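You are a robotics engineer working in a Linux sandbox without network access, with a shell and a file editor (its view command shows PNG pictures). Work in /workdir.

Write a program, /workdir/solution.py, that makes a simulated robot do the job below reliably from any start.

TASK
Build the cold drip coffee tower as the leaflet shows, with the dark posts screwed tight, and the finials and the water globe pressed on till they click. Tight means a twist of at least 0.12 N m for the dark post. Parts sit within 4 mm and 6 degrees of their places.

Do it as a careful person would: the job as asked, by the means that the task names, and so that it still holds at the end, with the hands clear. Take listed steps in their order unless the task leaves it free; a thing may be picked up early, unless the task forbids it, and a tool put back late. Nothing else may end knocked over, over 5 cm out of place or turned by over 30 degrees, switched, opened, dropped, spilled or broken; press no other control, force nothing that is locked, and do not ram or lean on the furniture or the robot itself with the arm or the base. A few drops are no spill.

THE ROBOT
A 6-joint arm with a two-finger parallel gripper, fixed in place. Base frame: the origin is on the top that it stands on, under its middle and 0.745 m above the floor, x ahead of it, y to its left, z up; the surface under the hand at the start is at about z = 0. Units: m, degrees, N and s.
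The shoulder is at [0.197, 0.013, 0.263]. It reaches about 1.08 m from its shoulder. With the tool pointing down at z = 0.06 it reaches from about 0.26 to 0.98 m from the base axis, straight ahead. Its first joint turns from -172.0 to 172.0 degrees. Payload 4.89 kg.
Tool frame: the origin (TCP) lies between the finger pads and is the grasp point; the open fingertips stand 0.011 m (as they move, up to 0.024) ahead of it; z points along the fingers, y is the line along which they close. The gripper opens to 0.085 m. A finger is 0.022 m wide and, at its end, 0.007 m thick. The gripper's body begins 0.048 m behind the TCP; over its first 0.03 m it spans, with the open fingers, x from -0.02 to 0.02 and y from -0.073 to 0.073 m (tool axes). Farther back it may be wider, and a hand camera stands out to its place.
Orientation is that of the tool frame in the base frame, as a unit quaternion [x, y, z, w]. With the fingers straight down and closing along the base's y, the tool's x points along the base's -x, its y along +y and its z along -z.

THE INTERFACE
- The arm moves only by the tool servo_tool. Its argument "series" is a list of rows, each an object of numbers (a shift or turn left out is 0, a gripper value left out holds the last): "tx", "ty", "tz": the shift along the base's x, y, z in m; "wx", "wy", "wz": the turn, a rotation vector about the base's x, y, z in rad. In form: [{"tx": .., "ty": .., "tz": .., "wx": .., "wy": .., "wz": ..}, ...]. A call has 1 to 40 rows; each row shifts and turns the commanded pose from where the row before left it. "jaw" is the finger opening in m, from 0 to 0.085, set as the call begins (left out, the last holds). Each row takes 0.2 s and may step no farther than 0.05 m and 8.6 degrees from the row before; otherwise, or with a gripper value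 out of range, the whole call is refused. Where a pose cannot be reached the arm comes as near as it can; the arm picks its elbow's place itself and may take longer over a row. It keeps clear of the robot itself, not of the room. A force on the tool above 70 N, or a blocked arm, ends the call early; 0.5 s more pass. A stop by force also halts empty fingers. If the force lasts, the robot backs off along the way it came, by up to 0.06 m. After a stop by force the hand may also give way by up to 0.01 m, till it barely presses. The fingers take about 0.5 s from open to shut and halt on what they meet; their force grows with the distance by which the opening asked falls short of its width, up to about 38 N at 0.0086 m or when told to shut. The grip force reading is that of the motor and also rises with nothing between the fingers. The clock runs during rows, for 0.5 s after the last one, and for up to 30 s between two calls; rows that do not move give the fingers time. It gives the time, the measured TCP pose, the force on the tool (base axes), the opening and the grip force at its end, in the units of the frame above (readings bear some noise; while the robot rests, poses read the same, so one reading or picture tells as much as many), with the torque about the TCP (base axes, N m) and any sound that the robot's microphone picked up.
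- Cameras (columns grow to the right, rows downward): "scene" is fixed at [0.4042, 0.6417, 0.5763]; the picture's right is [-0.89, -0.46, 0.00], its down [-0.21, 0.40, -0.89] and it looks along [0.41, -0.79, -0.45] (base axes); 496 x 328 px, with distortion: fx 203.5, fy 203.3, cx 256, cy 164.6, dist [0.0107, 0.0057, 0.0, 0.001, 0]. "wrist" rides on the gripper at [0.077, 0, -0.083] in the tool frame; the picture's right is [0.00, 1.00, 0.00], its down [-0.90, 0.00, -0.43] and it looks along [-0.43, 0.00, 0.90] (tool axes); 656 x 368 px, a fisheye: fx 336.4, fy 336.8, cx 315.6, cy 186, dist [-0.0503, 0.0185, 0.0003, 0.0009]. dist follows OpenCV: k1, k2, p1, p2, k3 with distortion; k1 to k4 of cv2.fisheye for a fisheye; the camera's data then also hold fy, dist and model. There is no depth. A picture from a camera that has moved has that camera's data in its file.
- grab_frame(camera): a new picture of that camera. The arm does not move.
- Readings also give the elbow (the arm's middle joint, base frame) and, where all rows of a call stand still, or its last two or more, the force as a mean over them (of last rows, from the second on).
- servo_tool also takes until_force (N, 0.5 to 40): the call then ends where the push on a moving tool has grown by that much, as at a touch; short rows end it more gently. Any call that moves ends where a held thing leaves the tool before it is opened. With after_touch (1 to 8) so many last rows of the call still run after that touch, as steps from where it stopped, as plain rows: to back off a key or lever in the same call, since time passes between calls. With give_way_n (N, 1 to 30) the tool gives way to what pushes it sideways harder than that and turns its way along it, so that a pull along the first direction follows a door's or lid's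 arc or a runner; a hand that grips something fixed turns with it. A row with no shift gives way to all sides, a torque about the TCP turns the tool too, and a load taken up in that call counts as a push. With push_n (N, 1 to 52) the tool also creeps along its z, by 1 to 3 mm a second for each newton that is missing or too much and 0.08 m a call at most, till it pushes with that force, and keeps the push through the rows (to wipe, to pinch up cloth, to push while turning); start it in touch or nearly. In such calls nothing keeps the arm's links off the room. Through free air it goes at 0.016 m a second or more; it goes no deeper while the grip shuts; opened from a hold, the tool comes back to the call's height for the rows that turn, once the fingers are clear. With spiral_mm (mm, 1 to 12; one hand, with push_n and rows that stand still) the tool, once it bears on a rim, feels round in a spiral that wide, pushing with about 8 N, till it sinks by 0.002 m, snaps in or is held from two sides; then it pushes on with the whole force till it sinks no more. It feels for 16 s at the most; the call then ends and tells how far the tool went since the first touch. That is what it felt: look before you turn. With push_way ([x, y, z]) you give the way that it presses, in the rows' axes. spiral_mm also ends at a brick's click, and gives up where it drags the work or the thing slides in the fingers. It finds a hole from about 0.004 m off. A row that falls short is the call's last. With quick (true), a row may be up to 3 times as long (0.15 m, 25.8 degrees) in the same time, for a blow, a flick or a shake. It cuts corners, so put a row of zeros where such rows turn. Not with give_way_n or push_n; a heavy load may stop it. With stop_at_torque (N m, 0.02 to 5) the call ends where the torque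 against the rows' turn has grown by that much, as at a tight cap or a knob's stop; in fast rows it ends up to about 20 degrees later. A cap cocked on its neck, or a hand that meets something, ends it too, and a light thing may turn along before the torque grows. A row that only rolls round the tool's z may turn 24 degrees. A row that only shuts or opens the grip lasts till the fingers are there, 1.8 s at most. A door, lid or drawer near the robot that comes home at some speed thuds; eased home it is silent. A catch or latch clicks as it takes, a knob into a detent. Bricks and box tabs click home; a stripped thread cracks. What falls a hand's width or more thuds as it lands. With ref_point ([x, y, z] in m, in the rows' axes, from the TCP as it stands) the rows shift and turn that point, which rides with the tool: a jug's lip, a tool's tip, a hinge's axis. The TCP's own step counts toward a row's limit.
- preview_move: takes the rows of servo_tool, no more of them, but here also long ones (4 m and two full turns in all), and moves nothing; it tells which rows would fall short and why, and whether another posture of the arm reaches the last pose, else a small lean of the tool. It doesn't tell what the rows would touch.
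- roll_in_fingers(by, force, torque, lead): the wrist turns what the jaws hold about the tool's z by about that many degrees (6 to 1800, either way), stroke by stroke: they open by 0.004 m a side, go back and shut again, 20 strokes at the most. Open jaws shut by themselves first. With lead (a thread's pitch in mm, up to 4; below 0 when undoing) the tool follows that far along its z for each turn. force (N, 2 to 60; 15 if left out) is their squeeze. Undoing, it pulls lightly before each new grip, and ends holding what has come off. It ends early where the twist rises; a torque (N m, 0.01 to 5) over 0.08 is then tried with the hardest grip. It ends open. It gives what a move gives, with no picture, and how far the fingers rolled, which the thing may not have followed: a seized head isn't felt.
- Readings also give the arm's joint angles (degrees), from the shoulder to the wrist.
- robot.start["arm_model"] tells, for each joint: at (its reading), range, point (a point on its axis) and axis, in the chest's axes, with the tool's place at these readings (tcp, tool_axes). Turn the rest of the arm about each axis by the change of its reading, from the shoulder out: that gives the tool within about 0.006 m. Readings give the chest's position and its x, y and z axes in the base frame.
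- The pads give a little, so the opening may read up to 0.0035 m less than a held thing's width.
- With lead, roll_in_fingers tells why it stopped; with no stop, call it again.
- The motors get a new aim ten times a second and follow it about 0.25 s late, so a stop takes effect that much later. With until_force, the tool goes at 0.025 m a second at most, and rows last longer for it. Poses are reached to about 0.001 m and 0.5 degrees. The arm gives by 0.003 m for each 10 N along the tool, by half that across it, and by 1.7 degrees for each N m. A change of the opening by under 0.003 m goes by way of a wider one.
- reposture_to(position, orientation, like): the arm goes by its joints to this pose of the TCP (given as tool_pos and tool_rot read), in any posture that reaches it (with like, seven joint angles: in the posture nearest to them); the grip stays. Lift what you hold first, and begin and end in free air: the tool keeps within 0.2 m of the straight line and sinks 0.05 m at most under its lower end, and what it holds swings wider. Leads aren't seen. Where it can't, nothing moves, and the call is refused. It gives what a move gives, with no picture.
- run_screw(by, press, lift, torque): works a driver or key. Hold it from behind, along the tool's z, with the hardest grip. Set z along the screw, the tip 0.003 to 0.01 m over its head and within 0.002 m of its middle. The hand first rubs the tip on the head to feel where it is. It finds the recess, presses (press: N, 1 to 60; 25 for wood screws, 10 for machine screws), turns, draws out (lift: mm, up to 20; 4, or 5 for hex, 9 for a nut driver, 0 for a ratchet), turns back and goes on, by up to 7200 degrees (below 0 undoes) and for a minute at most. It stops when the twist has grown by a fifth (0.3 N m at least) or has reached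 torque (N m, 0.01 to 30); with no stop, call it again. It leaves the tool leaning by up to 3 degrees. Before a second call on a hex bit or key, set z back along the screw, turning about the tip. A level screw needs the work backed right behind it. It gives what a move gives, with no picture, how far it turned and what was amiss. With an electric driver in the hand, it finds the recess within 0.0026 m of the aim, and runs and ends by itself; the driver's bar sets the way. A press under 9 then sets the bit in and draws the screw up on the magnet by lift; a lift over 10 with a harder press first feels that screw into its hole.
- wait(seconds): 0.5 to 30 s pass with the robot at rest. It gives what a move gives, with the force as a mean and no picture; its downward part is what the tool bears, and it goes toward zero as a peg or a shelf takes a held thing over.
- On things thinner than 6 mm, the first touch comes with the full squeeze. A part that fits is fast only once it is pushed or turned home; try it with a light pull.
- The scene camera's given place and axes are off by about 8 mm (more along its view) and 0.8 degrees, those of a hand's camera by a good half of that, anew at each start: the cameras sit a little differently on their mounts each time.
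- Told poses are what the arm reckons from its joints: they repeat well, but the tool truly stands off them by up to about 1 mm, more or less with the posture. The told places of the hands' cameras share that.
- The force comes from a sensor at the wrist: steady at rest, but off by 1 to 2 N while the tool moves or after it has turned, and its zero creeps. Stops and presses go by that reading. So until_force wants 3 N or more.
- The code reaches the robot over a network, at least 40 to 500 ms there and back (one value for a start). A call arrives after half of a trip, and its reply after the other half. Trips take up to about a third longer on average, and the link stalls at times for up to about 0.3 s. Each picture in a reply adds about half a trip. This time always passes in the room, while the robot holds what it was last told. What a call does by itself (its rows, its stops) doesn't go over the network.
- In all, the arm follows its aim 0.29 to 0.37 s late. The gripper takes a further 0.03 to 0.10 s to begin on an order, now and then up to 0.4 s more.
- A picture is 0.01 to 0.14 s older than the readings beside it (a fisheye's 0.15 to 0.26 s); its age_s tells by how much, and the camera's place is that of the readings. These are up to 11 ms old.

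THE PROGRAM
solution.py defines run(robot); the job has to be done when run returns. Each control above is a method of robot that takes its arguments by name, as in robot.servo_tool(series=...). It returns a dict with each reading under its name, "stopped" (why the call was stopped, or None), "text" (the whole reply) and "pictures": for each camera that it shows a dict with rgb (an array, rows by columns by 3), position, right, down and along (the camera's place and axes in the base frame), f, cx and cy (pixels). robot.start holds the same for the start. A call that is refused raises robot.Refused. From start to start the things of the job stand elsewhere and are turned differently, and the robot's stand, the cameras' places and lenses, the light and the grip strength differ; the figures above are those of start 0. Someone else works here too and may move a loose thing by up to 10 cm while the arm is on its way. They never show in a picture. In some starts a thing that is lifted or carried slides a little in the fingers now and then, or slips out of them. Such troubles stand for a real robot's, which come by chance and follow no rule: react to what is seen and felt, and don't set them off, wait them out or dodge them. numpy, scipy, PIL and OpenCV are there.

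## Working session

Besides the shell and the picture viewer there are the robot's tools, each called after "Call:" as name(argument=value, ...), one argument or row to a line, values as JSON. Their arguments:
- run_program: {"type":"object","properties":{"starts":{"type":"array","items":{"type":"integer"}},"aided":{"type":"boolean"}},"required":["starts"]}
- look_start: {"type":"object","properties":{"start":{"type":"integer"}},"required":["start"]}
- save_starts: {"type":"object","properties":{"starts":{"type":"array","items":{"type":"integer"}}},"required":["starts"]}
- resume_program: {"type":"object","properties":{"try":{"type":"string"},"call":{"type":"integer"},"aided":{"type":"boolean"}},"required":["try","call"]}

Start 0 reads:
time: 0.0
tool_pos: [0.2292, -0.3684, 0.2718]
tool_rot: [0.0, 1.0, 0.0, 0.0]
force: [0.0, 0.0, 0.0]
wrist_torque: [0.0, 0.0, 0.0]
width: 0.0851
finger_force: 0.1
joint angles: [-84.6, -9.7, 0.0, 125.1, 115.4, 90.0, -84.7]
elbow: [0.06, 0.0721, 0.6819]
chest position: [-0.0001, 0.0001, 0.263]
chest axes: [[1.0, 0.0, 0.0], [0.0, 1.0, 0.0], [0.0, 0.0, 1.0]]
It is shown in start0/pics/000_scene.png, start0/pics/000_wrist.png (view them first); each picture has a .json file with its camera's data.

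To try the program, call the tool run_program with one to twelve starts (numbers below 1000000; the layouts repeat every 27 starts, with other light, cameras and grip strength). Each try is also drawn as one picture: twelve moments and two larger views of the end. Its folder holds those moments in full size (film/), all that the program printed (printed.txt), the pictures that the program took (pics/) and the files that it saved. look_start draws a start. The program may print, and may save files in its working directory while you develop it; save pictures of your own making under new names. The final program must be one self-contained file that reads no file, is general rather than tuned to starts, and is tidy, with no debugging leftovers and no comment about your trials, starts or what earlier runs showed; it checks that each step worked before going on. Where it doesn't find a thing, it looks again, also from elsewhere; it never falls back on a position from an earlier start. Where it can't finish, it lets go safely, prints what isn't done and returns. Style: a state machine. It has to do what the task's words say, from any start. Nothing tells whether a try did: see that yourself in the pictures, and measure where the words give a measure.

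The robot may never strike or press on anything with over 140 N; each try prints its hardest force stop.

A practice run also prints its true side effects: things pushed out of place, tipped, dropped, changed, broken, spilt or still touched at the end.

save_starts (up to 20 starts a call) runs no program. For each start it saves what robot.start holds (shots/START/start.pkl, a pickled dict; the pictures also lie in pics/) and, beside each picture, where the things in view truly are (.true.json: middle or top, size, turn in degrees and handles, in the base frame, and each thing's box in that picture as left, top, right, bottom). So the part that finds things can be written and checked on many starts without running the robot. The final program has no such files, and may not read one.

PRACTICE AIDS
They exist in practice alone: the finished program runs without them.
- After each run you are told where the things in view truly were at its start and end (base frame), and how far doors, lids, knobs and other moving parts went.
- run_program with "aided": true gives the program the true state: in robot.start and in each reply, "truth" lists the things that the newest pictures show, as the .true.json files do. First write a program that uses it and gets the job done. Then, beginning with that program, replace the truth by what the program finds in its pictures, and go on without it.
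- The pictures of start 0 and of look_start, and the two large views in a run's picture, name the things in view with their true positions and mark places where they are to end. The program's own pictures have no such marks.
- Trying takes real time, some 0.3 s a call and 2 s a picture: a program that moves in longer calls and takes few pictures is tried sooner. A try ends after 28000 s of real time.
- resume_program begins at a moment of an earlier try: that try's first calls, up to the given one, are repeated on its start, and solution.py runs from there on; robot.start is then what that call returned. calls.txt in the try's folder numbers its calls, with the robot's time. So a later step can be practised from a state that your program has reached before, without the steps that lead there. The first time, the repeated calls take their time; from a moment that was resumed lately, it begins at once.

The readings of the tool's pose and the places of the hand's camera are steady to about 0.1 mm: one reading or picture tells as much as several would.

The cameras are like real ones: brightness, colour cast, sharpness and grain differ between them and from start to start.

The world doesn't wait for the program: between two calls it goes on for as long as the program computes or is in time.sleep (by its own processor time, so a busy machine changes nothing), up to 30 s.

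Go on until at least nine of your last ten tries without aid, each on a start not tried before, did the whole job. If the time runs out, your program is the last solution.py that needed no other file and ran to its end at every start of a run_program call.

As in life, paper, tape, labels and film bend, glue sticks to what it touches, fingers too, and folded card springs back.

```bash
cd /workdir; ls -laR . | head -60; cat start0/pics/*.json; nproc; free -g
```

```text
.:
total 16
drwxr-xr-x  4 agent agent 4096 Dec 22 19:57 .
drwxr-xr-x 22 root  root  4096 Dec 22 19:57 ..
drwxr-xr-x  2 agent agent 4096 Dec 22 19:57 pics
drwxr-xr-x  3 agent agent 4096 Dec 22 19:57 start0

./pics:
total 8
drwxr-xr-x 2 agent agent 4096 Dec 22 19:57 .
drwxr-xr-x 4 agent agent 4096 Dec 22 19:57 ..

./start0:
total 12
drwxr-xr-x 3 agent agent 4096 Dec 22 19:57 .
drwxr-xr-x 4 agent agent 4096 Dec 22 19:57 ..
drwxr-xr-x 2 agent agent 4096 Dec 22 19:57 pics

./start0/pics:
total 592
drwxr-xr-x 2 agent agent   4096 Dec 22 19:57 .
drwxr-xr-x 3 agent agent   4096 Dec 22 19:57 ..
-rw-r--r-- 1 agent agent    267 Jan  1  1970 000_scene.json
-rw-r--r-- 1 agent agent 291406 Jan  1  1970 000_scene.png
-rw-r--r-- 1 agent agent    270 Jan  1  1970 000_wrist.json
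-rw-r--r-- 1 agent agent 292423 Jan  1  1970 000_wrist.png
{"position": [0.4042, 0.6417, 0.5763], "right": [-0.8886, -0.4586, 0.0], "down": [-0.2064, 0.4, -0.893], "along": [0.4096, -0.7935, -0.4501], "f": 203.5, "cx": 256.0, "cy": 164.6, "fy": 203.3, "dist": [0.0107, 0.0057, 0.0, 0.001, 0], "model": "radial", "age_s": 0.11}{"position": [0.1518, -0.3684, 0.3542], "right": [-0.001, 1.0, -0.0002], "down": [0.902, 0.0009, 0.4317], "along": [0.4317, 0.0002, -0.902], "f": 336.4, "cx": 315.6, "cy": 186.0, "fy": 336.8, "dist": [-0.0503, 0.0185, 0.0003, 0.0009], "model": "fisheye", "age_s": 0.195}2
               total        used        free      shared  buff/cache   available
Mem:               3           0           3           0           0           3
Swap:              0           0           0
```

View /workdir/start0/pics/000_scene.png

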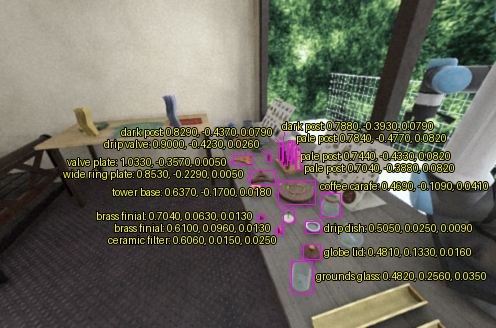

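View /workdir/start0/pics/000_wrist.png

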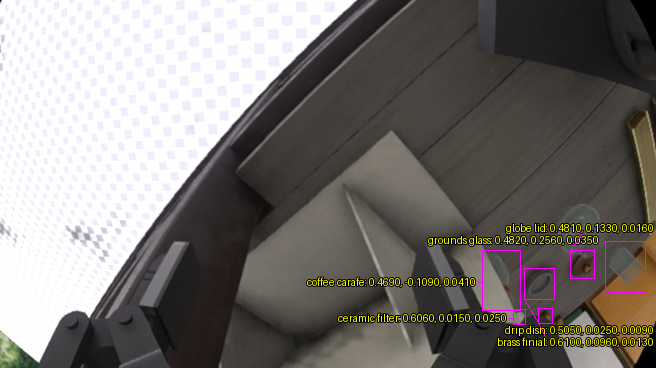

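Call:
save_starts(
  starts=[0,1,2,3,4,5,6,7,8,9,10,11,12,13],
)

```text
shots/0: start.pkl, pics/000_scene.true.json, pics/000_wrist.true.json
shots/1: start.pkl, pics/000_scene.true.json, pics/000_wrist.true.json
shots/2: start.pkl, pics/000_scene.true.json, pics/000_wrist.true.json
shots/3: start.pkl, pics/000_scene.true.json, pics/000_wrist.true.json
shots/4: start.pkl, pics/000_scene.true.json, pics/000_wrist.true.json
shots/5: start.pkl, pics/000_scene.true.json, pics/000_wrist.true.json
shots/6: start.pkl, pics/000_scene.true.json, pics/000_wrist.true.json
shots/7: start.pkl, pics/000_scene.true.json, pics/000_wrist.true.json
shots/8: start.pkl, pics/000_scene.true.json, pics/000_wrist.true.json
shots/9: start.pkl, pics/000_scene.true.json, pics/000_wrist.true.json
shots/10: start.pkl, pics/000_scene.true.json, pics/000_wrist.true.json
shots/11: start.pkl, pics/000_scene.true.json, pics/000_wrist.true.json
shots/12: start.pkl, pics/000_scene.true.json, pics/000_wrist.true.json
shots/13: start.pkl, pics/000_scene.true.json, pics/000_wrist.true.json
```

Call:
look_start(
  start=1,
)

```text
time: 0.0
tool_pos: [0.4339, -0.1444, 0.2864]
tool_rot: [0.0, 1.0, -0.001, 0.001]
force: [0.0, 0.0, 0.0]
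wrist_torque: [0.0, 0.0, 0.0]
width: 0.0852
finger_force: 0.0
joint angles: [-40.7, -11.4, 0.0, 124.1, 112.8, 90.0, -40.7]
elbow: [0.001, 0.0599, 0.6801]
chest position: [-0.0, 0.0001, 0.2631]
chest axes: [[1.0, 0.0004, 0.0], [-0.0004, 1.0, 0.0], [0.0, 0.0, 1.0]]
pictures: runs/002_start1/pics/000_scene.png, runs/002_start1/pics/000_wrist.png
```

```bash
cd /workdir; ls -R shots/0 runs; cat shots/0/pics/000_scene.true.json; echo; python3 -c "
import pickle
d=pickle.load(open('shots/0/start.pkl','rb'))
for k,v in d.items():
    if k!='pictures': print(k, v)
for k,v in d['pictures'].items(): print(k, {a:(b if a!='rgb' else b.shape) for a,b in v.items()})
"; python3 -V; pip list 2>/dev/null
```

```text
runs:
002_start1

runs/002_start1:
pics

runs/002_start1/pics:
000_scene.json
000_scene.png
000_wrist.json
000_wrist.png

shots/0:
pics
start.pkl

shots/0/pics:
000_scene.json
000_scene.png
000_scene.true.json
000_wrist.json
000_wrist.png
000_wrist.true.json
{"time_s": 0.0, "things": [{"name": "tower base", "centre": [0.637, -0.17, 0.018], "size": [0.176, 0.176, 0.035], "yaw": 131.0, "tilt": 0, "foot_top_z": [0.0, 0.035], "box": [278, 180, 315, 204]}, {"name": "pale post", "centre": [0.784, -0.477, 0.082], "size": [0.019, 0.019, 0.124], "yaw": 132.0, "tilt": 0, "foot_top_z": [0.02, 0.144], "box": [288, 140, 292, 160]}, {"name": "pale post", "centre": [0.744, -0.433, 0.082], "size": [0.019, 0.019, 0.124], "yaw": 132.0, "tilt": 0, "foot_top_z": [0.02, 0.144], "box": [291, 144, 296, 164]}, {"name": "pale post", "centre": [0.704, -0.388, 0.082], "size": [0.019, 0.019, 0.124], "yaw": 132.0, "tilt": 0, "foot_top_z": [0.02, 0.144], "box": [295, 148, 300, 169]}, {"name": "coffee carafe", "centre": [0.469, -0.109, 0.041], "size": [0.073, 0.073, 0.082], "yaw": 132.0, "tilt": 0, "foot_top_z":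 [0.0, 0.082], "box": [320, 193, 340, 217]}, {"name": "wide ring plate", "centre": [0.853, -0.229, 0.005], "size": [0.136, 0.122, 0.01], "yaw": -147.0, "tilt": 0, "foot_top_z": [0.0, 0.01], "box": [250, 170, 275, 184]}, {"name": "grounds glass", "centre": [0.482, 0.256, 0.035], "size": [0.052, 0.052, 0.07], "yaw": 124.0, "tilt": 0, "foot_top_z": [0.0, 0.07], "box": [291, 261, 312, 292]}, {"name": "ceramic filter", "centre": [0.606, 0.015, 0.025], "size": [0.044, 0.044, 0.049], "yaw": -88.0, "tilt": 0, "foot_top_z": [0.0, 0.049], "box": [283, 209, 294, 223]}, {"name": "drip dish", "centre": [0.505, 0.025, 0.009], "size": [0.054, 0.054, 0.017], "yaw": 139.0, "tilt": 0, "foot_top_z": [0.0, 0.017], "box": [305, 221, 320, 233]}, {"name": "valve plate", "centre": [1.033, -0.357, 0.005], "size": [0.136, 0.122, 0.01], "yaw": 57.0, "tilt": 0, "foot_top_z": [0.0, 0.01], "box": [233, 155, 252, 165]}, {"name": "drip valve", "centre": [0.9, -0.423, 0.026], "size": [0.028, 0.028, 0.052], "yaw": -46.0, "tilt": 0, "foot_top_z": [0.0, 0.052], "box": [266, 153, 271, 161]}, {"name": "globe lid", "centre": [0.481, 0.133, 0.016], "size": [0.056, 0.056, 0.031], "yaw": 115.0, "tilt": 0, "foot_top_z": [0.0, 0.031], "box": [303, 244, 320, 259]}, {"name": "dark post", "centre": [0.829, -0.437, 0.079], "size": [0.023, 0.023, 0.118], "yaw": 132.0, "tilt": 0, "foot_top_z": [0.02, 0.138], "box": [279, 142, 283, 161]}, {"name": "brass finial", "centre": [0.61, 0.096, 0.013], "size": [0.018, 0.018, 0.025], "yaw": 144.0, "tilt": 0, "foot_top_z": [0.0, 0.025], "box": [277, 227, 283, 234]}, {"name": "dark post", "centre": [0.788, -0.393, 0.079], "size": [0.023, 0.023, 0.118], "yaw": 132.0, "tilt": 0, "foot_top_z": [0.02, 0.138], "box": [282, 146, 287, 165]}, {"name": "brass finial", "centre": [0.704, 0.063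, 0.013], "size": [0.018, 0.018, 0.025], "yaw": -138.0, "tilt": 0, "foot_top_z": [0.0, 0.025], "box": [259, 214, 264, 220]}]}
stopped None
text time: 0.0
tool_pos: [0.2292, -0.3684, 0.2718]
tool_rot: [0.0, 1.0, 0.0, 0.0]
force: [0.0, 0.0, 0.0]
wrist_torque: [0.0, 0.0, 0.0]
width: 0.0851
finger_force: 0.1
joint angles: [-84.6, -9.7, 0.0, 125.1, 115.4, 90.0, -84.7]
elbow: [0.06, 0.0721, 0.6819]
chest position: [-0.0001, 0.0001, 0.263]
chest axes: [[1.0, 0.0, 0.0], [0.0, 1.0, 0.0], [0.0, 0.0, 1.0]]
time 0.0
tool_pos [0.2292, -0.3684, 0.2718]
tool_rot [0.0, 1.0, 0.0, 0.0]
force [0.0, 0.0, 0.0]
wrist_torque [0.0, 0.0, 0.0]
width 0.0851
finger_force 0.1
joint angles [-84.6, -9.7, 0.0, 125.1, 115.4, 90.0, -84.7]
elbow [0.06, 0.0721, 0.6819]
chest position [-0.0001, 0.0001, 0.263]
chest axes [[1.0, 0.0, 0.0], [0.0, 1.0, 0.0], [0.0, 0.0, 1.0]]
arm_model {'at': [-84.64, -9.7, 0.0, 125.06, 115.4, 90.0, -84.67], 'range': [[-170.0, 170.0], [-95.0, 112.0], [0.0, 0.0], [2.0, 164.0], [-66.0, 273.0], [-170.0, 170.0], [-175.0, 175.0]], 'point': [[0.06, 0.0, 0.0], [0.1974, 0.0129, 0.0], [0.1974, 0.0129, 0.0], [0.0603, 0.0719, 0.419], [0.0934, -0.2807, 0.251], [0.2198, -0.2689, 0.251], [0.2291, -0.3685, 0.1511]], 'axis': [[0.0, 0.0, 1.0], [0.9956, 0.0934, 0.0], [0.0, 0.0, 0.0], [0.9956, 0.0934, 0.0], [-0.9956, -0.0934, 0.0], [-0.0934, 0.9956, -0.0007], [0.0001, -0.0007, -1.0]], 'slides': [False, False, False, False, False, False, False], 'tcp': [0.2292, -0.3686, 0.0091], 'tool_axes': [[-1.0, -0.0005, -0.0001], [-0.0005, 1.0, -0.0007], [0.0001, -0.0007, -1.0]]}
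scene {'position': array([0.4042, 0.6417, 0.5763]), 'right': array([-0.8886, -0.4586,  0.    ]), 'down': array([-0.2064,  0.4   , -0.893 ]), 'along': array([ 0.4096, -0.7935, -0.4501]), 'f': 203.5, 'cx': 256.0, 'cy': 164.6, 'fy': 203.3, 'dist': array([0.0107, 0.0057, 0.    , 0.001 , 0.    ]), 'model': 'radial', 'age_s': 0.11, 'rgb': (328, 496, 3)}
wrist {'position': array([ 0.1518, -0.3684,  0.3542]), 'right': array([-1.e-03,  1.e+00, -2.e-04]), 'down': array([9.020e-01, 9.000e-04, 4.317e-01]), 'along': array([ 4.317e-01,  2.000e-04, -9.020e-01]), 'f': 336.4, 'cx': 315.6, 'cy': 186.0, 'fy': 336.8, 'dist': array([-0.0503,  0.0185,  0.0003,  0.0009]), 'model': 'fisheye', 'age_s': 0.195, 'rgb': (368, 656, 3)}
Python 3.13.15
```

View /workdir/runs/002_start1/pics/000_scene.png

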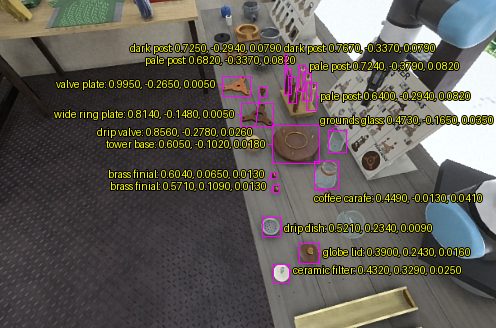

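View /workdir/runs/002_start1/pics/000_wrist.png

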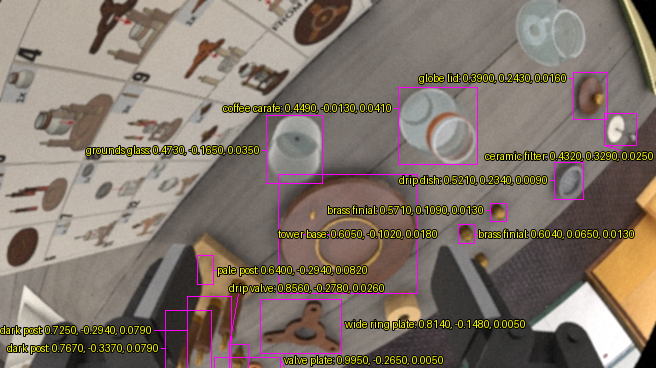

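```bash
cd /workdir; cat > /workdir/mont.py <<'E'
import sys, cv2, numpy as np
def mont(files, cols, scale=1.0, out='m.png', label=True):
    ims=[cv2.imread(f) if isinstance(f,str) else f for f in files]
    h=max(i.shape[0] for i in ims); w=max(i.shape[1] for i in ims)
    rows=(len(ims)+cols-1)//cols
    M=np.zeros((rows*h,cols*w,3),np.uint8)
    for k,i in enumerate(ims):
        r,c=divmod(k,cols); M[r*h:r*h+i.shape[0],c*w:c*w+i.shape[1]]=i
        if label and isinstance(files[k],str): cv2.putText(M,files[k][-34:],(c*w+3,r*h+12),0,0.4,(0,255,255),1)
    if scale!=1: M=cv2.resize(M,None,fx=scale,fy=scale,interpolation=cv2.INTER_CUBIC if scale>1 else cv2.INTER_AREA)
    cv2.imwrite(out,M)
if __name__=='__main__':
    mont(sys.argv[4:],int(sys.argv[2]),float(sys.argv[3]),sys.argv[1])
E
python3 mont.py pics/m1.png 3 1 shots/{0,1,2,3,4,5,6,7,8,9,10,11}/pics/000_scene.png
python3 mont.py pics/m2.png 3 1 shots/{0,1,2,3,4,5,6,7,8,9,10,11}/pics/000_wrist.png
python3 -c "
import json
for s in range(14):
    seen={}
    for c in ['scene','wrist']:
        for t in json.load(open(f'shots/{s}/pics/000_{c}.true.json'))['things']:
            seen[(t['name'],tuple(t['centre']))]=t
    print(s, sorted(k[0] for k in seen))
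"; python3 -c "import torch" ; python3 -c "import sklearn"; python3 -c "import cv2,scipy,numpy;print(cv2.__version__,scipy.__version__,numpy.__version__)"; which gcc g++ cc; python3 -c "help('modules')" 2>/dev/null | head -120
```

```text
0 ['brass finial', 'brass finial', 'ceramic filter', 'coffee carafe', 'dark post', 'dark post', 'drip dish', 'drip valve', 'globe lid', 'grounds glass', 'pale post', 'pale post', 'pale post', 'tower base', 'valve plate', 'wide ring plate']
1 ['brass finial', 'brass finial', 'ceramic filter', 'coffee carafe', 'dark post', 'dark post', 'drip dish', 'drip valve', 'globe lid', 'grounds glass', 'pale post', 'pale post', 'pale post', 'tower base', 'valve plate', 'wide ring plate']
2 ['brass finial', 'brass finial', 'ceramic filter', 'coffee carafe', 'dark post', 'dark post', 'drip dish', 'drip valve', 'globe lid', 'grounds glass', 'pale post', 'pale post', 'pale post', 'tower base', 'valve plate', 'wide ring plate']
3 ['brass finial', 'brass finial', 'ceramic filter', 'coffee carafe', 'dark post', 'dark post', 'drip dish', 'drip valve', 'globe lid', 'grounds glass', 'pale post', 'pale post', 'pale post', 'tower base', 'valve plate', 'wide ring plate']
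4 ['brass finial', 'brass finial', 'ceramic filter', 'coffee carafe', 'dark post', 'dark post', 'drip dish', 'drip valve', 'globe lid', 'grounds glass', 'pale post', 'pale post', 'pale post', 'tower base', 'valve plate', 'wide ring plate']
5 ['brass finial', 'brass finial', 'ceramic filter', 'coffee carafe', 'dark post', 'dark post', 'drip dish', 'drip valve', 'globe lid', 'grounds glass', 'pale post', 'pale post', 'pale post', 'tower base', 'valve plate', 'wide ring plate']
6 ['brass finial', 'brass finial', 'ceramic filter', 'coffee carafe', 'dark post', 'dark post', 'drip dish', 'drip valve', 'globe lid', 'grounds glass', 'pale post', 'pale post', 'pale post', 'tower base', 'valve plate', 'wide ring plate']
7 ['brass finial', 'brass finial', 'ceramic filter', 'coffee carafe', 'dark post', 'dark post', 'drip dish', 'drip valve', 'globe lid', 'grounds glass', 'pale post', 'pale post', 'pale post', 'tower base', 'valve plate', 'wide ring plate']
8 ['brass finial', 'brass finial', 'ceramic filter', 'coffee carafe', 'dark post', 'dark post', 'drip dish', 'drip valve', 'globe lid', 'grounds glass', 'pale post', 'pale post', 'pale post', 'tower base', 'valve plate', 'wide ring plate']
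9 ['brass finial', 'brass finial', 'ceramic filter', 'coffee carafe', 'dark post', 'dark post', 'drip dish', 'drip valve', 'globe lid', 'grounds glass', 'pale post', 'pale post', 'pale post', 'tower base', 'valve plate', 'wide ring plate']
10 ['brass finial', 'brass finial', 'ceramic filter', 'coffee carafe', 'dark post', 'dark post', 'drip dish', 'drip valve', 'globe lid', 'grounds glass', 'pale post', 'pale post', 'pale post', 'tower base', 'valve plate', 'wide ring plate']
11 ['brass finial', 'brass finial', 'ceramic filter', 'coffee carafe', 'dark post', 'dark post', 'drip dish', 'drip valve', 'globe lid', 'grounds glass', 'pale post', 'pale post', 'pale post', 'tower base', 'valve plate', 'wide ring plate']
12 ['brass finial', 'brass finial', 'ceramic filter', 'coffee carafe', 'dark post', 'dark post', 'drip dish', 'drip valve', 'globe lid', 'grounds glass', 'pale post', 'pale post', 'pale post', 'tower base', 'valve plate', 'wide ring plate']
13 ['brass finial', 'brass finial', 'ceramic filter', 'coffee carafe', 'dark post', 'dark post', 'drip dish', 'drip valve', 'globe lid', 'grounds glass', 'pale post', 'pale post', 'pale post', 'tower base', 'valve plate', 'wide ring plate']
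4.12.0 1.16.1 2.3.5

Please wait a moment while I gather a list of all available modules...

OpenGL              _statistics         fileinput           resource
PIL                 _string             fnmatch             rlcompleter
__future__          _strptime           fractions           robot_link
__hello__           _struct             fsspec              runpy
__phello__          _suggestions        ftplib              sched
_abc                _symtable           functools           scipy
_aix_support        _sysconfig          gc                  secrets
_android_support    _sysconfigdata__linux_x86_64-linux-gnu genericpath         select
_apple_support      _testbuffer         getopt              selectors
_ast                _testcapi           getpass             shelve
_asyncio            _testclinic         gettext             shlex
_bisect             _testclinic_limited glfw                shutil
_blake2             _testexternalinspection glob                signal
_bz2                _testimportmultiple graphlib            site
_codecs             _testinternalcapi   grp                 smtplib
_codecs_cn          _testlimitedcapi    gzip                socket
_codecs_hk          _testmultiphase     hashlib             socketserver
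_codecs_iso2022     _testsinglephase    heapq               sqlite3
_codecs_jp          _thread             hmac                sre_compile
_codecs_kr          _threading_local    html                sre_constants
_codecs_tw          _tokenize           http                sre_parse
_collections        _tracemalloc        idlelib             ssl
_collections_abc    _typing             imaplib             stat
_colorize           _uuid               importlib           statistics
_compat_pickle      _warnings           importlib_resources string
_compression        _weakref            inspect             stringprep
_contextvars        _weakrefset         io                  struct
_csv                _xxtestfuzz         ipaddress           subprocess
_ctypes             _zoneinfo           itertools           symtable
_ctypes_test        abc                 json                sys
_curses             absl                keyword             sysconfig
_curses_panel       antigravity         linecache           syslog
_datetime           argparse            locale              tabnanny
_dbm                array               logging             tarfile
_decimal            ast                 lzma                tempfile
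_elementtree        asyncio             mailbox             termios
_functools          atexit              marshal             test
_gdbm               base64              math                textwrap
_hashlib            bdb                 mimetypes           this
_heapq              binascii            mmap                threading
_imp                bisect              modulefinder        time
_interpchannels     builtins            mont                timeit
_interpqueues       bz2                 mujoco              tkinter
_interpreters       cProfile            multiprocessing     token
_io                 calendar            netrc               tokenize
_ios_support        cmath               ntpath              tomllib
_json               cmd                 nturl2path          trace
_locale             code                numbers             traceback
_lsprof             codecs              numpy               tracemalloc
_lzma               codeop              opcode              tty
_markupbase         collections         operator            turtle
_md5                colorsys            optparse            turtledemo
_multibytecodec     compileall          os                  types
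_multiprocessing    concurrent          pathlib             typing
_opcode             configparser        pdb                 typing_extensions
_opcode_metadata    contextlib          pickle              unicodedata
_operator           contextvars         pickletools         unittest
_osx_support        copy                pkgutil             urllib
_pickle             copyreg             platform            uuid
_posixshmem         csv                 plistlib            venv
_posixsubprocess    ctypes              poplib              warnings
_py_abc             curses              posix               wave
_pydatetime         cv2                 posixpath           weakref
_pydecimal          dataclasses         pprint              webbrowser
_pyio               datetime            profile             wsgiref
_pylong             dbm                 pstats              xml
_pyrepl             decimal             pty                 xmlrpc
_queue              difflib             pwd                 xxlimited
_random             dis                 py_compile          xxlimited_35
_sha1               doctest             pyclbr              xxsubtype
_sha2               email               pydoc               zipapp
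_sha3               encodings           pydoc_data          zipfile
_signal             ensurepip           pyexpat             zipimport
_sitebuiltins       enum                queue               zipp
_socket             errno               quopri              zlib
_sqlite3            etils               random              zoneinfo
_sre                faulthandler        re                  
_ssl                fcntl               readline            
_stat               filecmp             reprlib             

Enter any module name to get more help.  Or, type "modules spam" to search
for modules whose name or summary contain the string "spam".
Traceback (most recent call last):
  File "<string>", line 1, in <module>
    import torch
ModuleNotFoundError: No module named 'torch'
Traceback (most recent call last):
  File "<string>", line 1, in <module>
    import sklearn
ModuleNotFoundError: No module named 'sklearn'
which: no gcc in (/usr/local/sbin:/usr/local/bin:/usr/sbin:/usr/bin:/sbin:/bin)
which: no g++ in (/usr/local/sbin:/usr/local/bin:/usr/sbin:/usr/bin:/sbin:/bin)
which: no cc in (/usr/local/sbin:/usr/local/bin:/usr/sbin:/usr/bin:/sbin:/bin)
```

View /workdir/pics/m1.png

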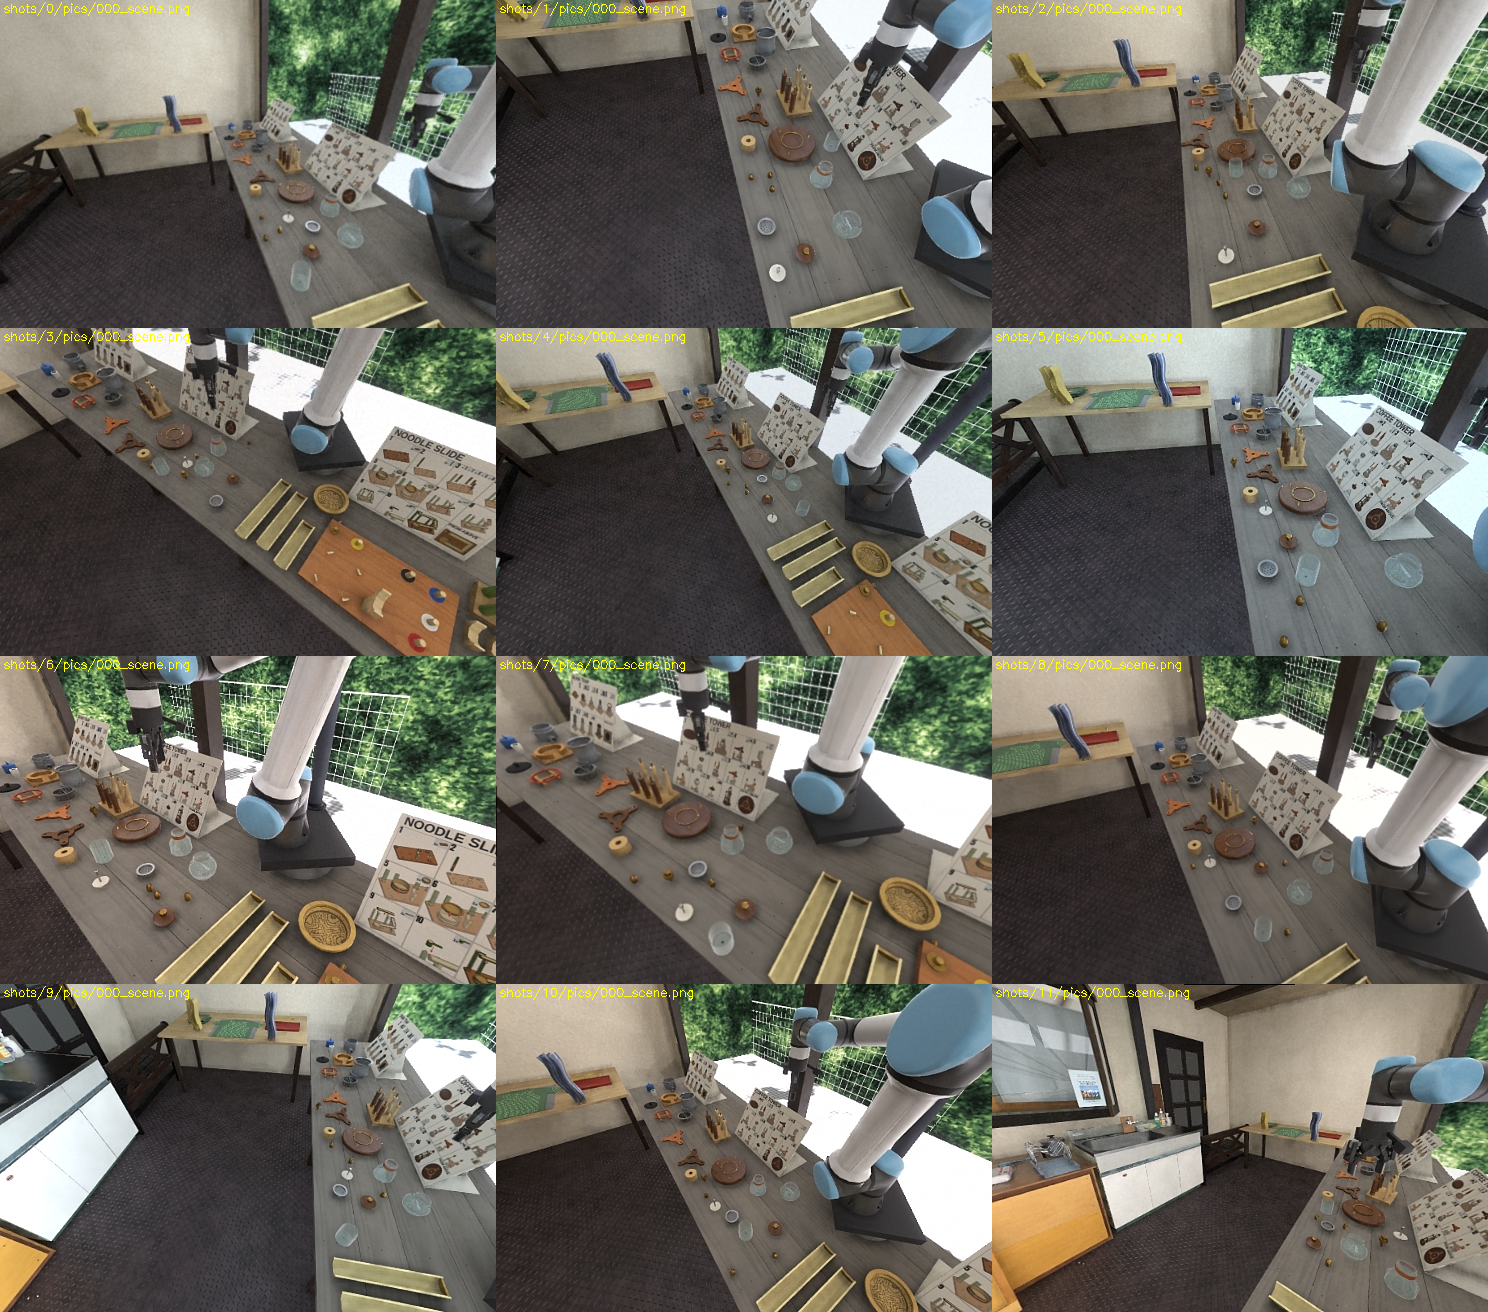

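View /workdir/pics/m2.png

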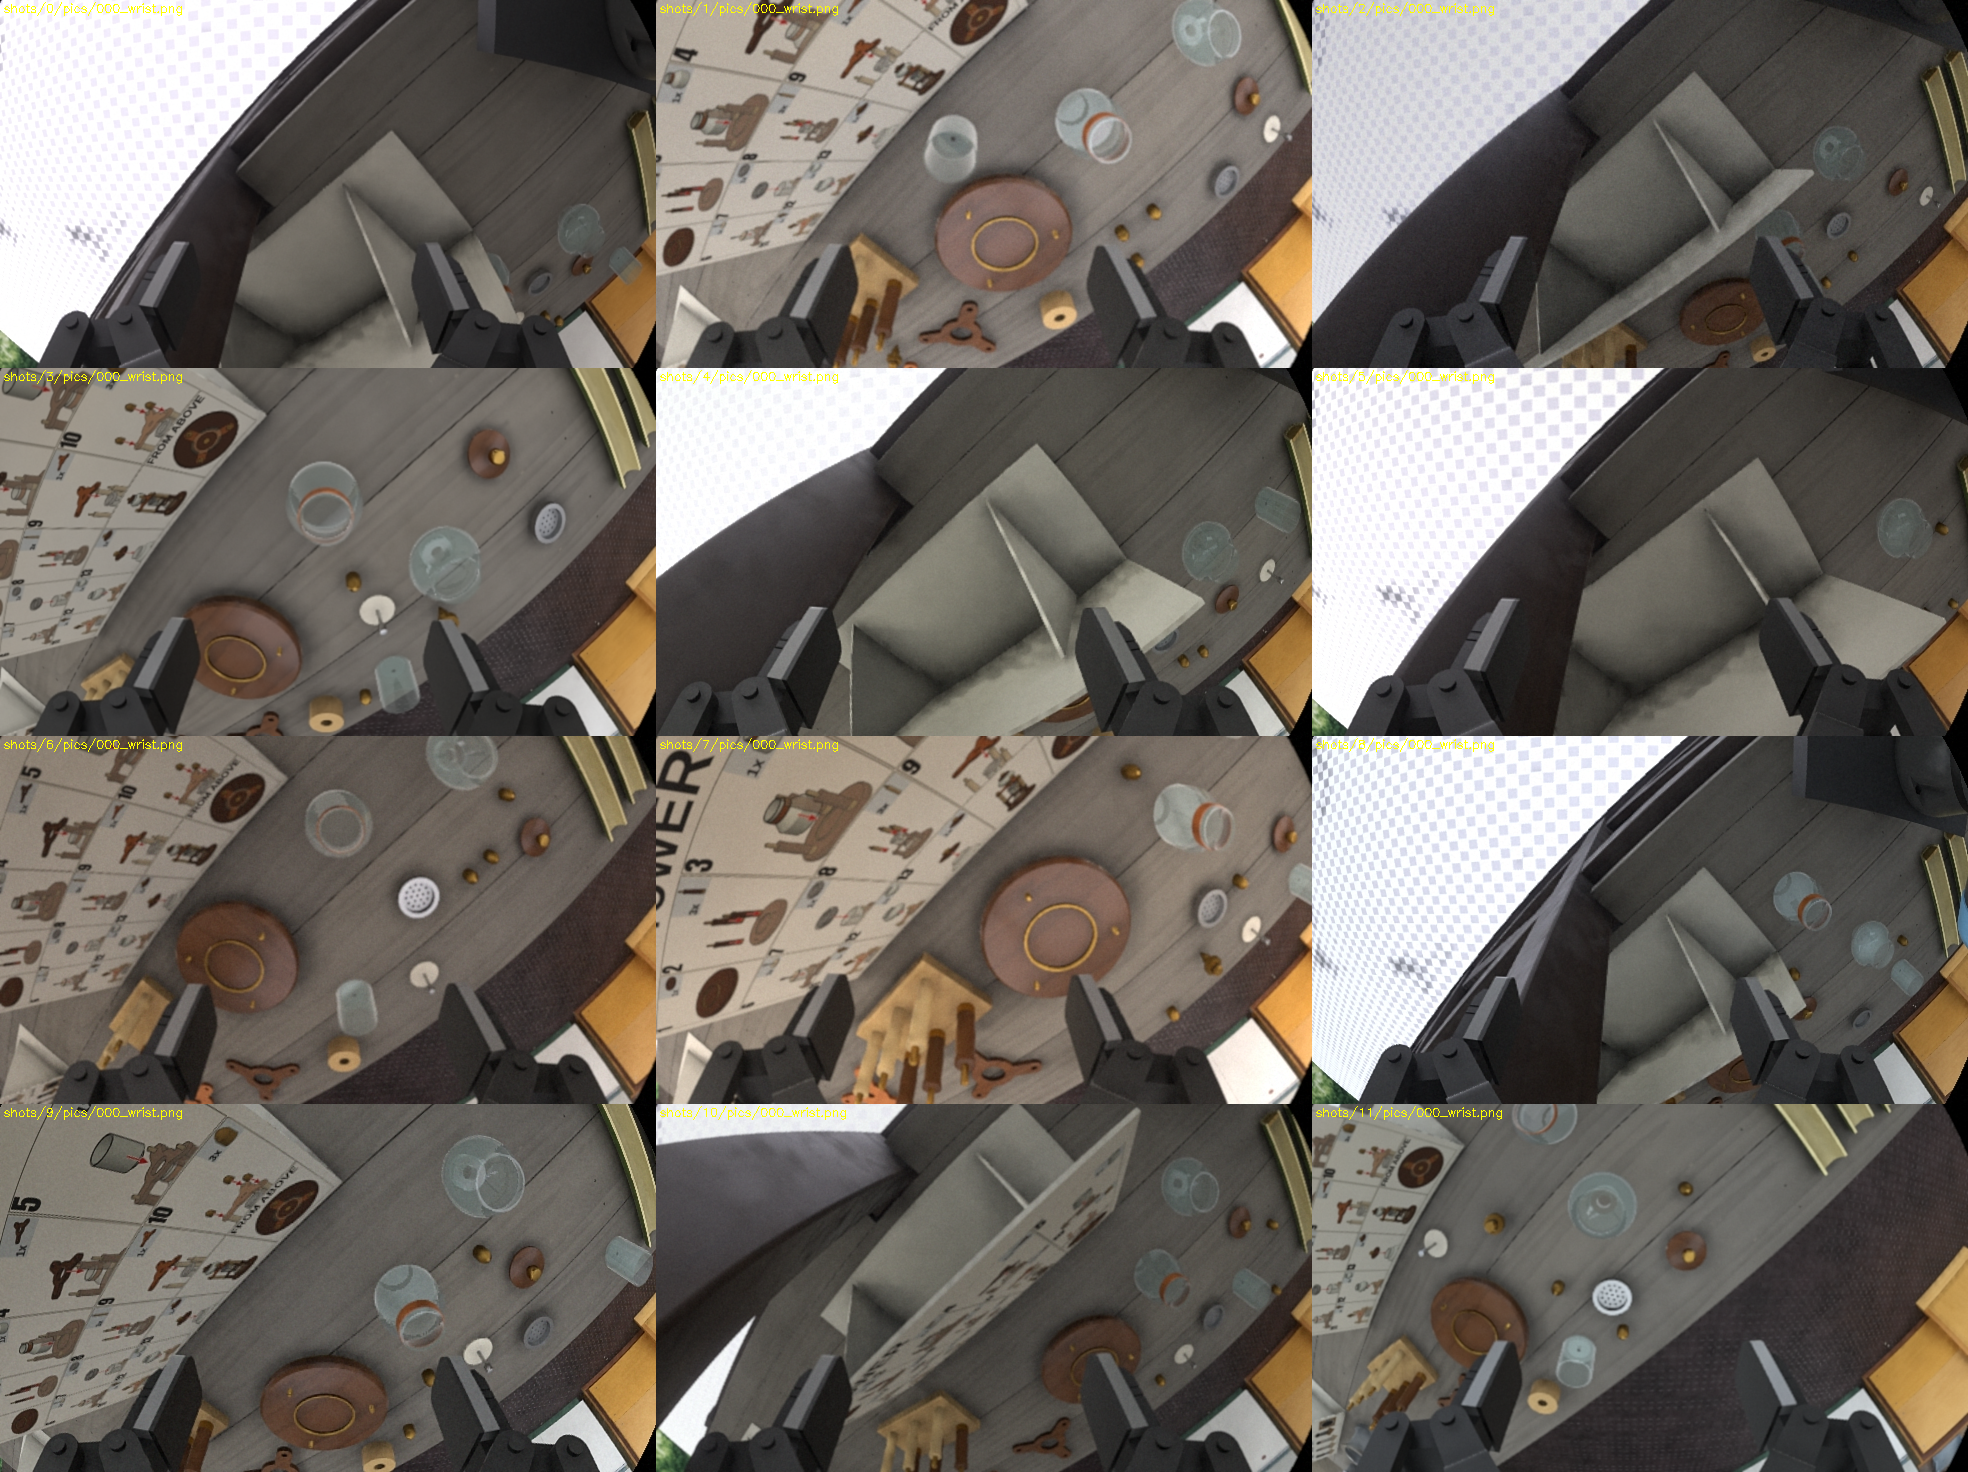

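Call:
save_starts(
  starts=[14,15,16,17,18,19,20,21,22,23,24,25,26,27,28,54],
)

```text
shots/14: start.pkl, pics/000_scene.true.json, pics/000_wrist.true.json
shots/15: start.pkl, pics/000_scene.true.json, pics/000_wrist.true.json
shots/16: start.pkl, pics/000_scene.true.json, pics/000_wrist.true.json
shots/17: start.pkl, pics/000_scene.true.json, pics/000_wrist.true.json
shots/18: start.pkl, pics/000_scene.true.json, pics/000_wrist.true.json
shots/19: start.pkl, pics/000_scene.true.json, pics/000_wrist.true.json
shots/20: start.pkl, pics/000_scene.true.json, pics/000_wrist.true.json
shots/21: start.pkl, pics/000_scene.true.json, pics/000_wrist.true.json
shots/22: start.pkl, pics/000_scene.true.json, pics/000_wrist.true.json
shots/23: start.pkl, pics/000_scene.true.json, pics/000_wrist.true.json
shots/24: start.pkl, pics/000_scene.true.json, pics/000_wrist.true.json
shots/25: start.pkl, pics/000_scene.true.json, pics/000_wrist.true.json
shots/26: start.pkl, pics/000_scene.true.json, pics/000_wrist.true.json
shots/27: start.pkl, pics/000_scene.true.json, pics/000_wrist.true.json
shots/28: start.pkl, pics/000_scene.true.json, pics/000_wrist.true.json
shots/54: start.pkl, pics/000_scene.true.json, pics/000_wrist.true.json
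```

```bash
cd /workdir; cat > truth.py <<'E'
import json, numpy as np, pickle
def things(s):
    seen={}
    for c in ['scene','wrist']:
        for t in json.load(open(f'shots/{s}/pics/000_{c}.true.json'))['things']:
            seen[(t['name'],tuple(t['centre']))]=t
    return list(seen.values())
E
python3 -c "
from truth import *
for s in list(range(29))+[54]:
    T=things(s); d=pickle.load(open(f'shots/{s}/start.pkl','rb'))
    b=[t for t in T if t['name']=='tower base'][0]
    pp=[t for t in T if t['name']=='pale post']
    print(s,len(T),'tool',d['tool_pos'],'base',b['centre'],b['yaw'],'rackyaw',pp[0]['yaw'],np.mean([p['centre'] for p in pp],0).round(3), [(t['centre'][:2],t['yaw']) for t in T if 'plate' in t['name']])
"
```

```text
0 16 tool [0.2292, -0.3684, 0.2718] base [0.637, -0.17, 0.018] 131.0 rackyaw 132.0 [ 0.744 -0.433  0.082] [([0.853, -0.229], -147.0), ([1.033, -0.357], 57.0)]
1 16 tool [0.4339, -0.1444, 0.2864] base [0.605, -0.102, 0.018] 135.0 rackyaw 135.0 [ 0.682 -0.337  0.082] [([0.814, -0.148], -43.0), ([0.995, -0.265], -45.0)]
2 16 tool [0.2943, -0.3719, 0.3452] base [0.684, -0.196, 0.018] -47.0 rackyaw 130.0 [ 0.761 -0.457  0.082] [([0.909, -0.161], -39.0), ([0.985, -0.365], 178.0)]
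3 16 tool [0.4614, -0.1022, 0.2624] base [0.687, -0.204, 0.018] 139.0 rackyaw 124.0 [ 0.786 -0.458  0.082] [([0.914, -0.175], -45.0), ([0.996, -0.345], 105.0)]
4 16 tool [0.3117, -0.3572, 0.2839] base [0.64, -0.196, 0.018] 120.0 rackyaw 132.0 [ 0.761 -0.374  0.082] [([0.917, -0.236], -42.0), ([0.999, -0.387], -144.0)]
5 16 tool [0.2736, -0.3878, 0.2708] base [0.654, -0.187, 0.018] 131.0 rackyaw 127.0 [ 0.799 -0.436  0.082] [([0.865, -0.232], -44.0), ([0.973, -0.361], 132.0)]
6 16 tool [0.432, -0.0857, 0.3143] base [0.596, -0.201, 0.018] 48.0 rackyaw 135.0 [ 0.707 -0.403  0.082] [([0.853, -0.175], 29.0), ([0.952, -0.338], 59.0)]
7 16 tool [0.4424, -0.204, 0.2499] base [0.535, -0.101, 0.018] 130.0 rackyaw 140.0 [ 0.645 -0.29   0.082] [([0.773, -0.175], 131.0), ([0.873, -0.364], -29.0)]
8 16 tool [0.224, -0.4108, 0.3476] base [0.665, -0.164, 0.018] -135.0 rackyaw 145.0 [ 0.776 -0.399  0.082] [([0.874, -0.216], -53.0), ([1.031, -0.329], 122.0)]
9 16 tool [0.4277, -0.1821, 0.2614] base [0.69, -0.171, 0.018] 133.0 rackyaw 134.0 [ 0.73  -0.431  0.082] [([0.882, -0.233], -40.0), ([1.001, -0.362], -141.0)]
10 16 tool [0.3522, -0.3179, 0.3491] base [0.609, -0.119, 0.018] 136.0 rackyaw 129.0 [ 0.735 -0.42   0.082] [([0.834, -0.151], -48.0), ([1.005, -0.3], -64.0)]
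11 16 tool [0.4825, 0.064, 0.3433] base [0.675, -0.177, 0.018] 134.0 rackyaw 120.0 [ 0.765 -0.416  0.082] [([0.869, -0.248], -47.0), ([1.033, -0.342], 12.0)]
12 16 tool [0.513, 0.1136, 0.2569] base [0.573, -0.201, 0.018] 136.0 rackyaw 132.0 [ 0.635 -0.474  0.082] [([0.755, -0.332], -46.0), ([0.873, -0.421], 45.0)]
13 16 tool [0.5796, 0.0836, 0.3064] base [0.676, -0.179, 0.018] 130.0 rackyaw 130.0 [ 0.769 -0.38   0.082] [([0.895, -0.234], -54.0), ([1.019, -0.356], 26.0)]
14 16 tool [0.5397, 0.2337, 0.3479] base [0.635, -0.18, 0.018] 116.0 rackyaw 130.0 [ 0.765 -0.457  0.082] [([0.893, -0.2], 56.0), ([1.022, -0.338], -152.0)]
15 16 tool [0.2807, -0.3827, 0.2862] base [0.675, -0.173, 0.018] 135.0 rackyaw 135.0 [ 0.742 -0.438  0.082] [([0.865, -0.233], 141.0), ([0.964, -0.358], -128.0)]
16 16 tool [0.4865, -0.0913, 0.2557] base [0.565, -0.131, 0.018] 137.0 rackyaw 139.0 [ 0.652 -0.346  0.082] [([0.794, -0.232], 50.0), ([0.968, -0.285], 146.0)]
17 16 tool [0.5843, -0.013, 0.2884] base [0.651, -0.202, 0.018] -53.0 rackyaw 138.0 [ 0.728 -0.414  0.082] [([0.869, -0.267], -121.0), ([1.011, -0.384], -128.0)]
18 16 tool [0.5476, 0.2287, 0.2542] base [0.678, -0.156, 0.018] 130.0 rackyaw 133.0 [ 0.746 -0.375  0.082] [([0.902, -0.234], -64.0), ([0.898, -0.489], 142.0)]
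19 16 tool [0.6301, -0.1301, 0.2908] base [0.675, -0.173, 0.018] 135.0 rackyaw 129.0 [ 0.733 -0.407  0.082] [([0.84, -0.259], -50.0), ([0.994, -0.389], -120.0)]
20 16 tool [0.5449, -0.1229, 0.291] base [0.575, -0.209, 0.018] 139.0 rackyaw 132.0 [ 0.691 -0.448  0.082] [([0.768, -0.271], -45.0), ([0.89, -0.384], 128.0)]
21 16 tool [0.5514, 0.0472, 0.2878] base [0.675, -0.173, 0.018] 135.0 rackyaw 151.0 [ 0.738 -0.404  0.082] [([0.883, -0.242], -107.0), ([1.025, -0.363], 59.0)]
22 16 tool [0.3135, -0.3451, 0.2956] base [0.671, -0.176, 0.018] 138.0 rackyaw 123.0 [ 0.728 -0.394  0.082] [([0.855, -0.265], -43.0), ([1.002, -0.381], -53.0)]
23 16 tool [0.5096, 0.0475, 0.307] base [0.64, -0.138, 0.018] 135.0 rackyaw 135.0 [ 0.707 -0.403  0.082] [([0.784, -0.234], 44.0), ([0.956, -0.323], -13.0)]
24 16 tool [0.2639, -0.3947, 0.3353] base [0.662, -0.16, 0.018] 135.0 rackyaw 131.0 [ 0.79  -0.455  0.082] [([0.884, -0.272], -46.0), ([1.005, -0.4], 39.0)]
25 16 tool [0.5364, 0.164, 0.3122] base [0.642, -0.214, 0.018] -136.0 rackyaw 116.0 [ 0.742 -0.397  0.082] [([0.862, -0.257], -46.0), ([1.017, -0.322], 48.0)]
26 16 tool [0.5141, -0.2407, 0.2511] base [0.675, -0.173, 0.018] 135.0 rackyaw 135.0 [ 0.778 -0.454  0.082] [([0.874, -0.236], -45.0), ([1.005, -0.354], -91.0)]
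27 16 tool [0.5245, 0.1898, 0.3014] base [0.637, -0.17, 0.018] 131.0 rackyaw 132.0 [ 0.744 -0.433  0.082] [([0.853, -0.229], -147.0), ([1.033, -0.357], 57.0)]
28 16 tool [0.6318, 0.0703, 0.3261] base [0.605, -0.102, 0.018] 135.0 rackyaw 135.0 [ 0.682 -0.337  0.082] [([0.814, -0.148], -43.0), ([0.995, -0.265], -45.0)]
54 16 tool [0.4025, -0.3467, 0.3051] base [0.637, -0.17, 0.018] 131.0 rackyaw 132.0 [ 0.744 -0.433  0.082] [([0.853, -0.229], -147.0), ([1.033, -0.357], 57.0)]
```

```bash
cd /workdir; cat > lay.py <<'E'
from truth import *
import cv2
S=900
im=np.full((1200,1100,3),255,np.uint8)
def P(x,y): return (int(600-y*S), int(1100-x*S))
cols={}
rng=np.random.RandomState(1)
for g in np.arange(-1,1.3,0.1):
    cv2.line(im,P(g,-1),P(g,1),(230,230,230)); cv2.line(im,P(-1,g),P(2,g),(230,230,230))
    cv2.putText(im,'%.1f'%g,(3,P(g,0)[1]),0,0.4,(0,0,0)); cv2.putText(im,'%.1f'%g,(P(0,g)[0],1190),0,0.4,(0,0,0))
for s in range(27):
    for t in things(s):
        c=cols.setdefault(t['name'],tuple(int(v) for v in rng.randint(0,220,3)))
        cv2.circle(im,P(*t['centre'][:2]),5,c,-1)
for i,(k,c) in enumerate(cols.items()): cv2.putText(im,k,(40,20+18*i),0,0.6,c,2)
cv2.imwrite('pics/lay.png',im)
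import collections
for s in range(27):
    for t in things(s):
        if t['tilt']!=0 or set(t)-{'name','centre','size','yaw','tilt','foot_top_z','box'}: print(s,t)
print(set((t['name'],tuple(t['size']),tuple(t['foot_top_z'])) for s in range(27) for t in things(s)))
E
python3 lay.py
```

```text
{('drip dish', (0.054, 0.054, 0.017), (0.0, 0.017)), ('brass finial', (0.018, 0.018, 0.025), (0.0, 0.025)), ('globe lid', (0.056, 0.056, 0.031), (0.0, 0.031)), ('coffee carafe', (0.073, 0.073, 0.082), (0.0, 0.082)), ('dark post', (0.023, 0.023, 0.118), (0.02, 0.138)), ('grounds glass', (0.052, 0.052, 0.07), (0.0, 0.07)), ('ceramic filter', (0.044, 0.044, 0.049), (0.0, 0.049)), ('drip valve', (0.028, 0.028, 0.052), (0.0, 0.052)), ('valve plate', (0.136, 0.122, 0.01), (0.0, 0.01)), ('pale post', (0.019, 0.019, 0.124), (0.02, 0.144)), ('wide ring plate', (0.136, 0.122, 0.01), (0.0, 0.01)), ('tower base', (0.176, 0.176, 0.035), (0.0, 0.035))}
```

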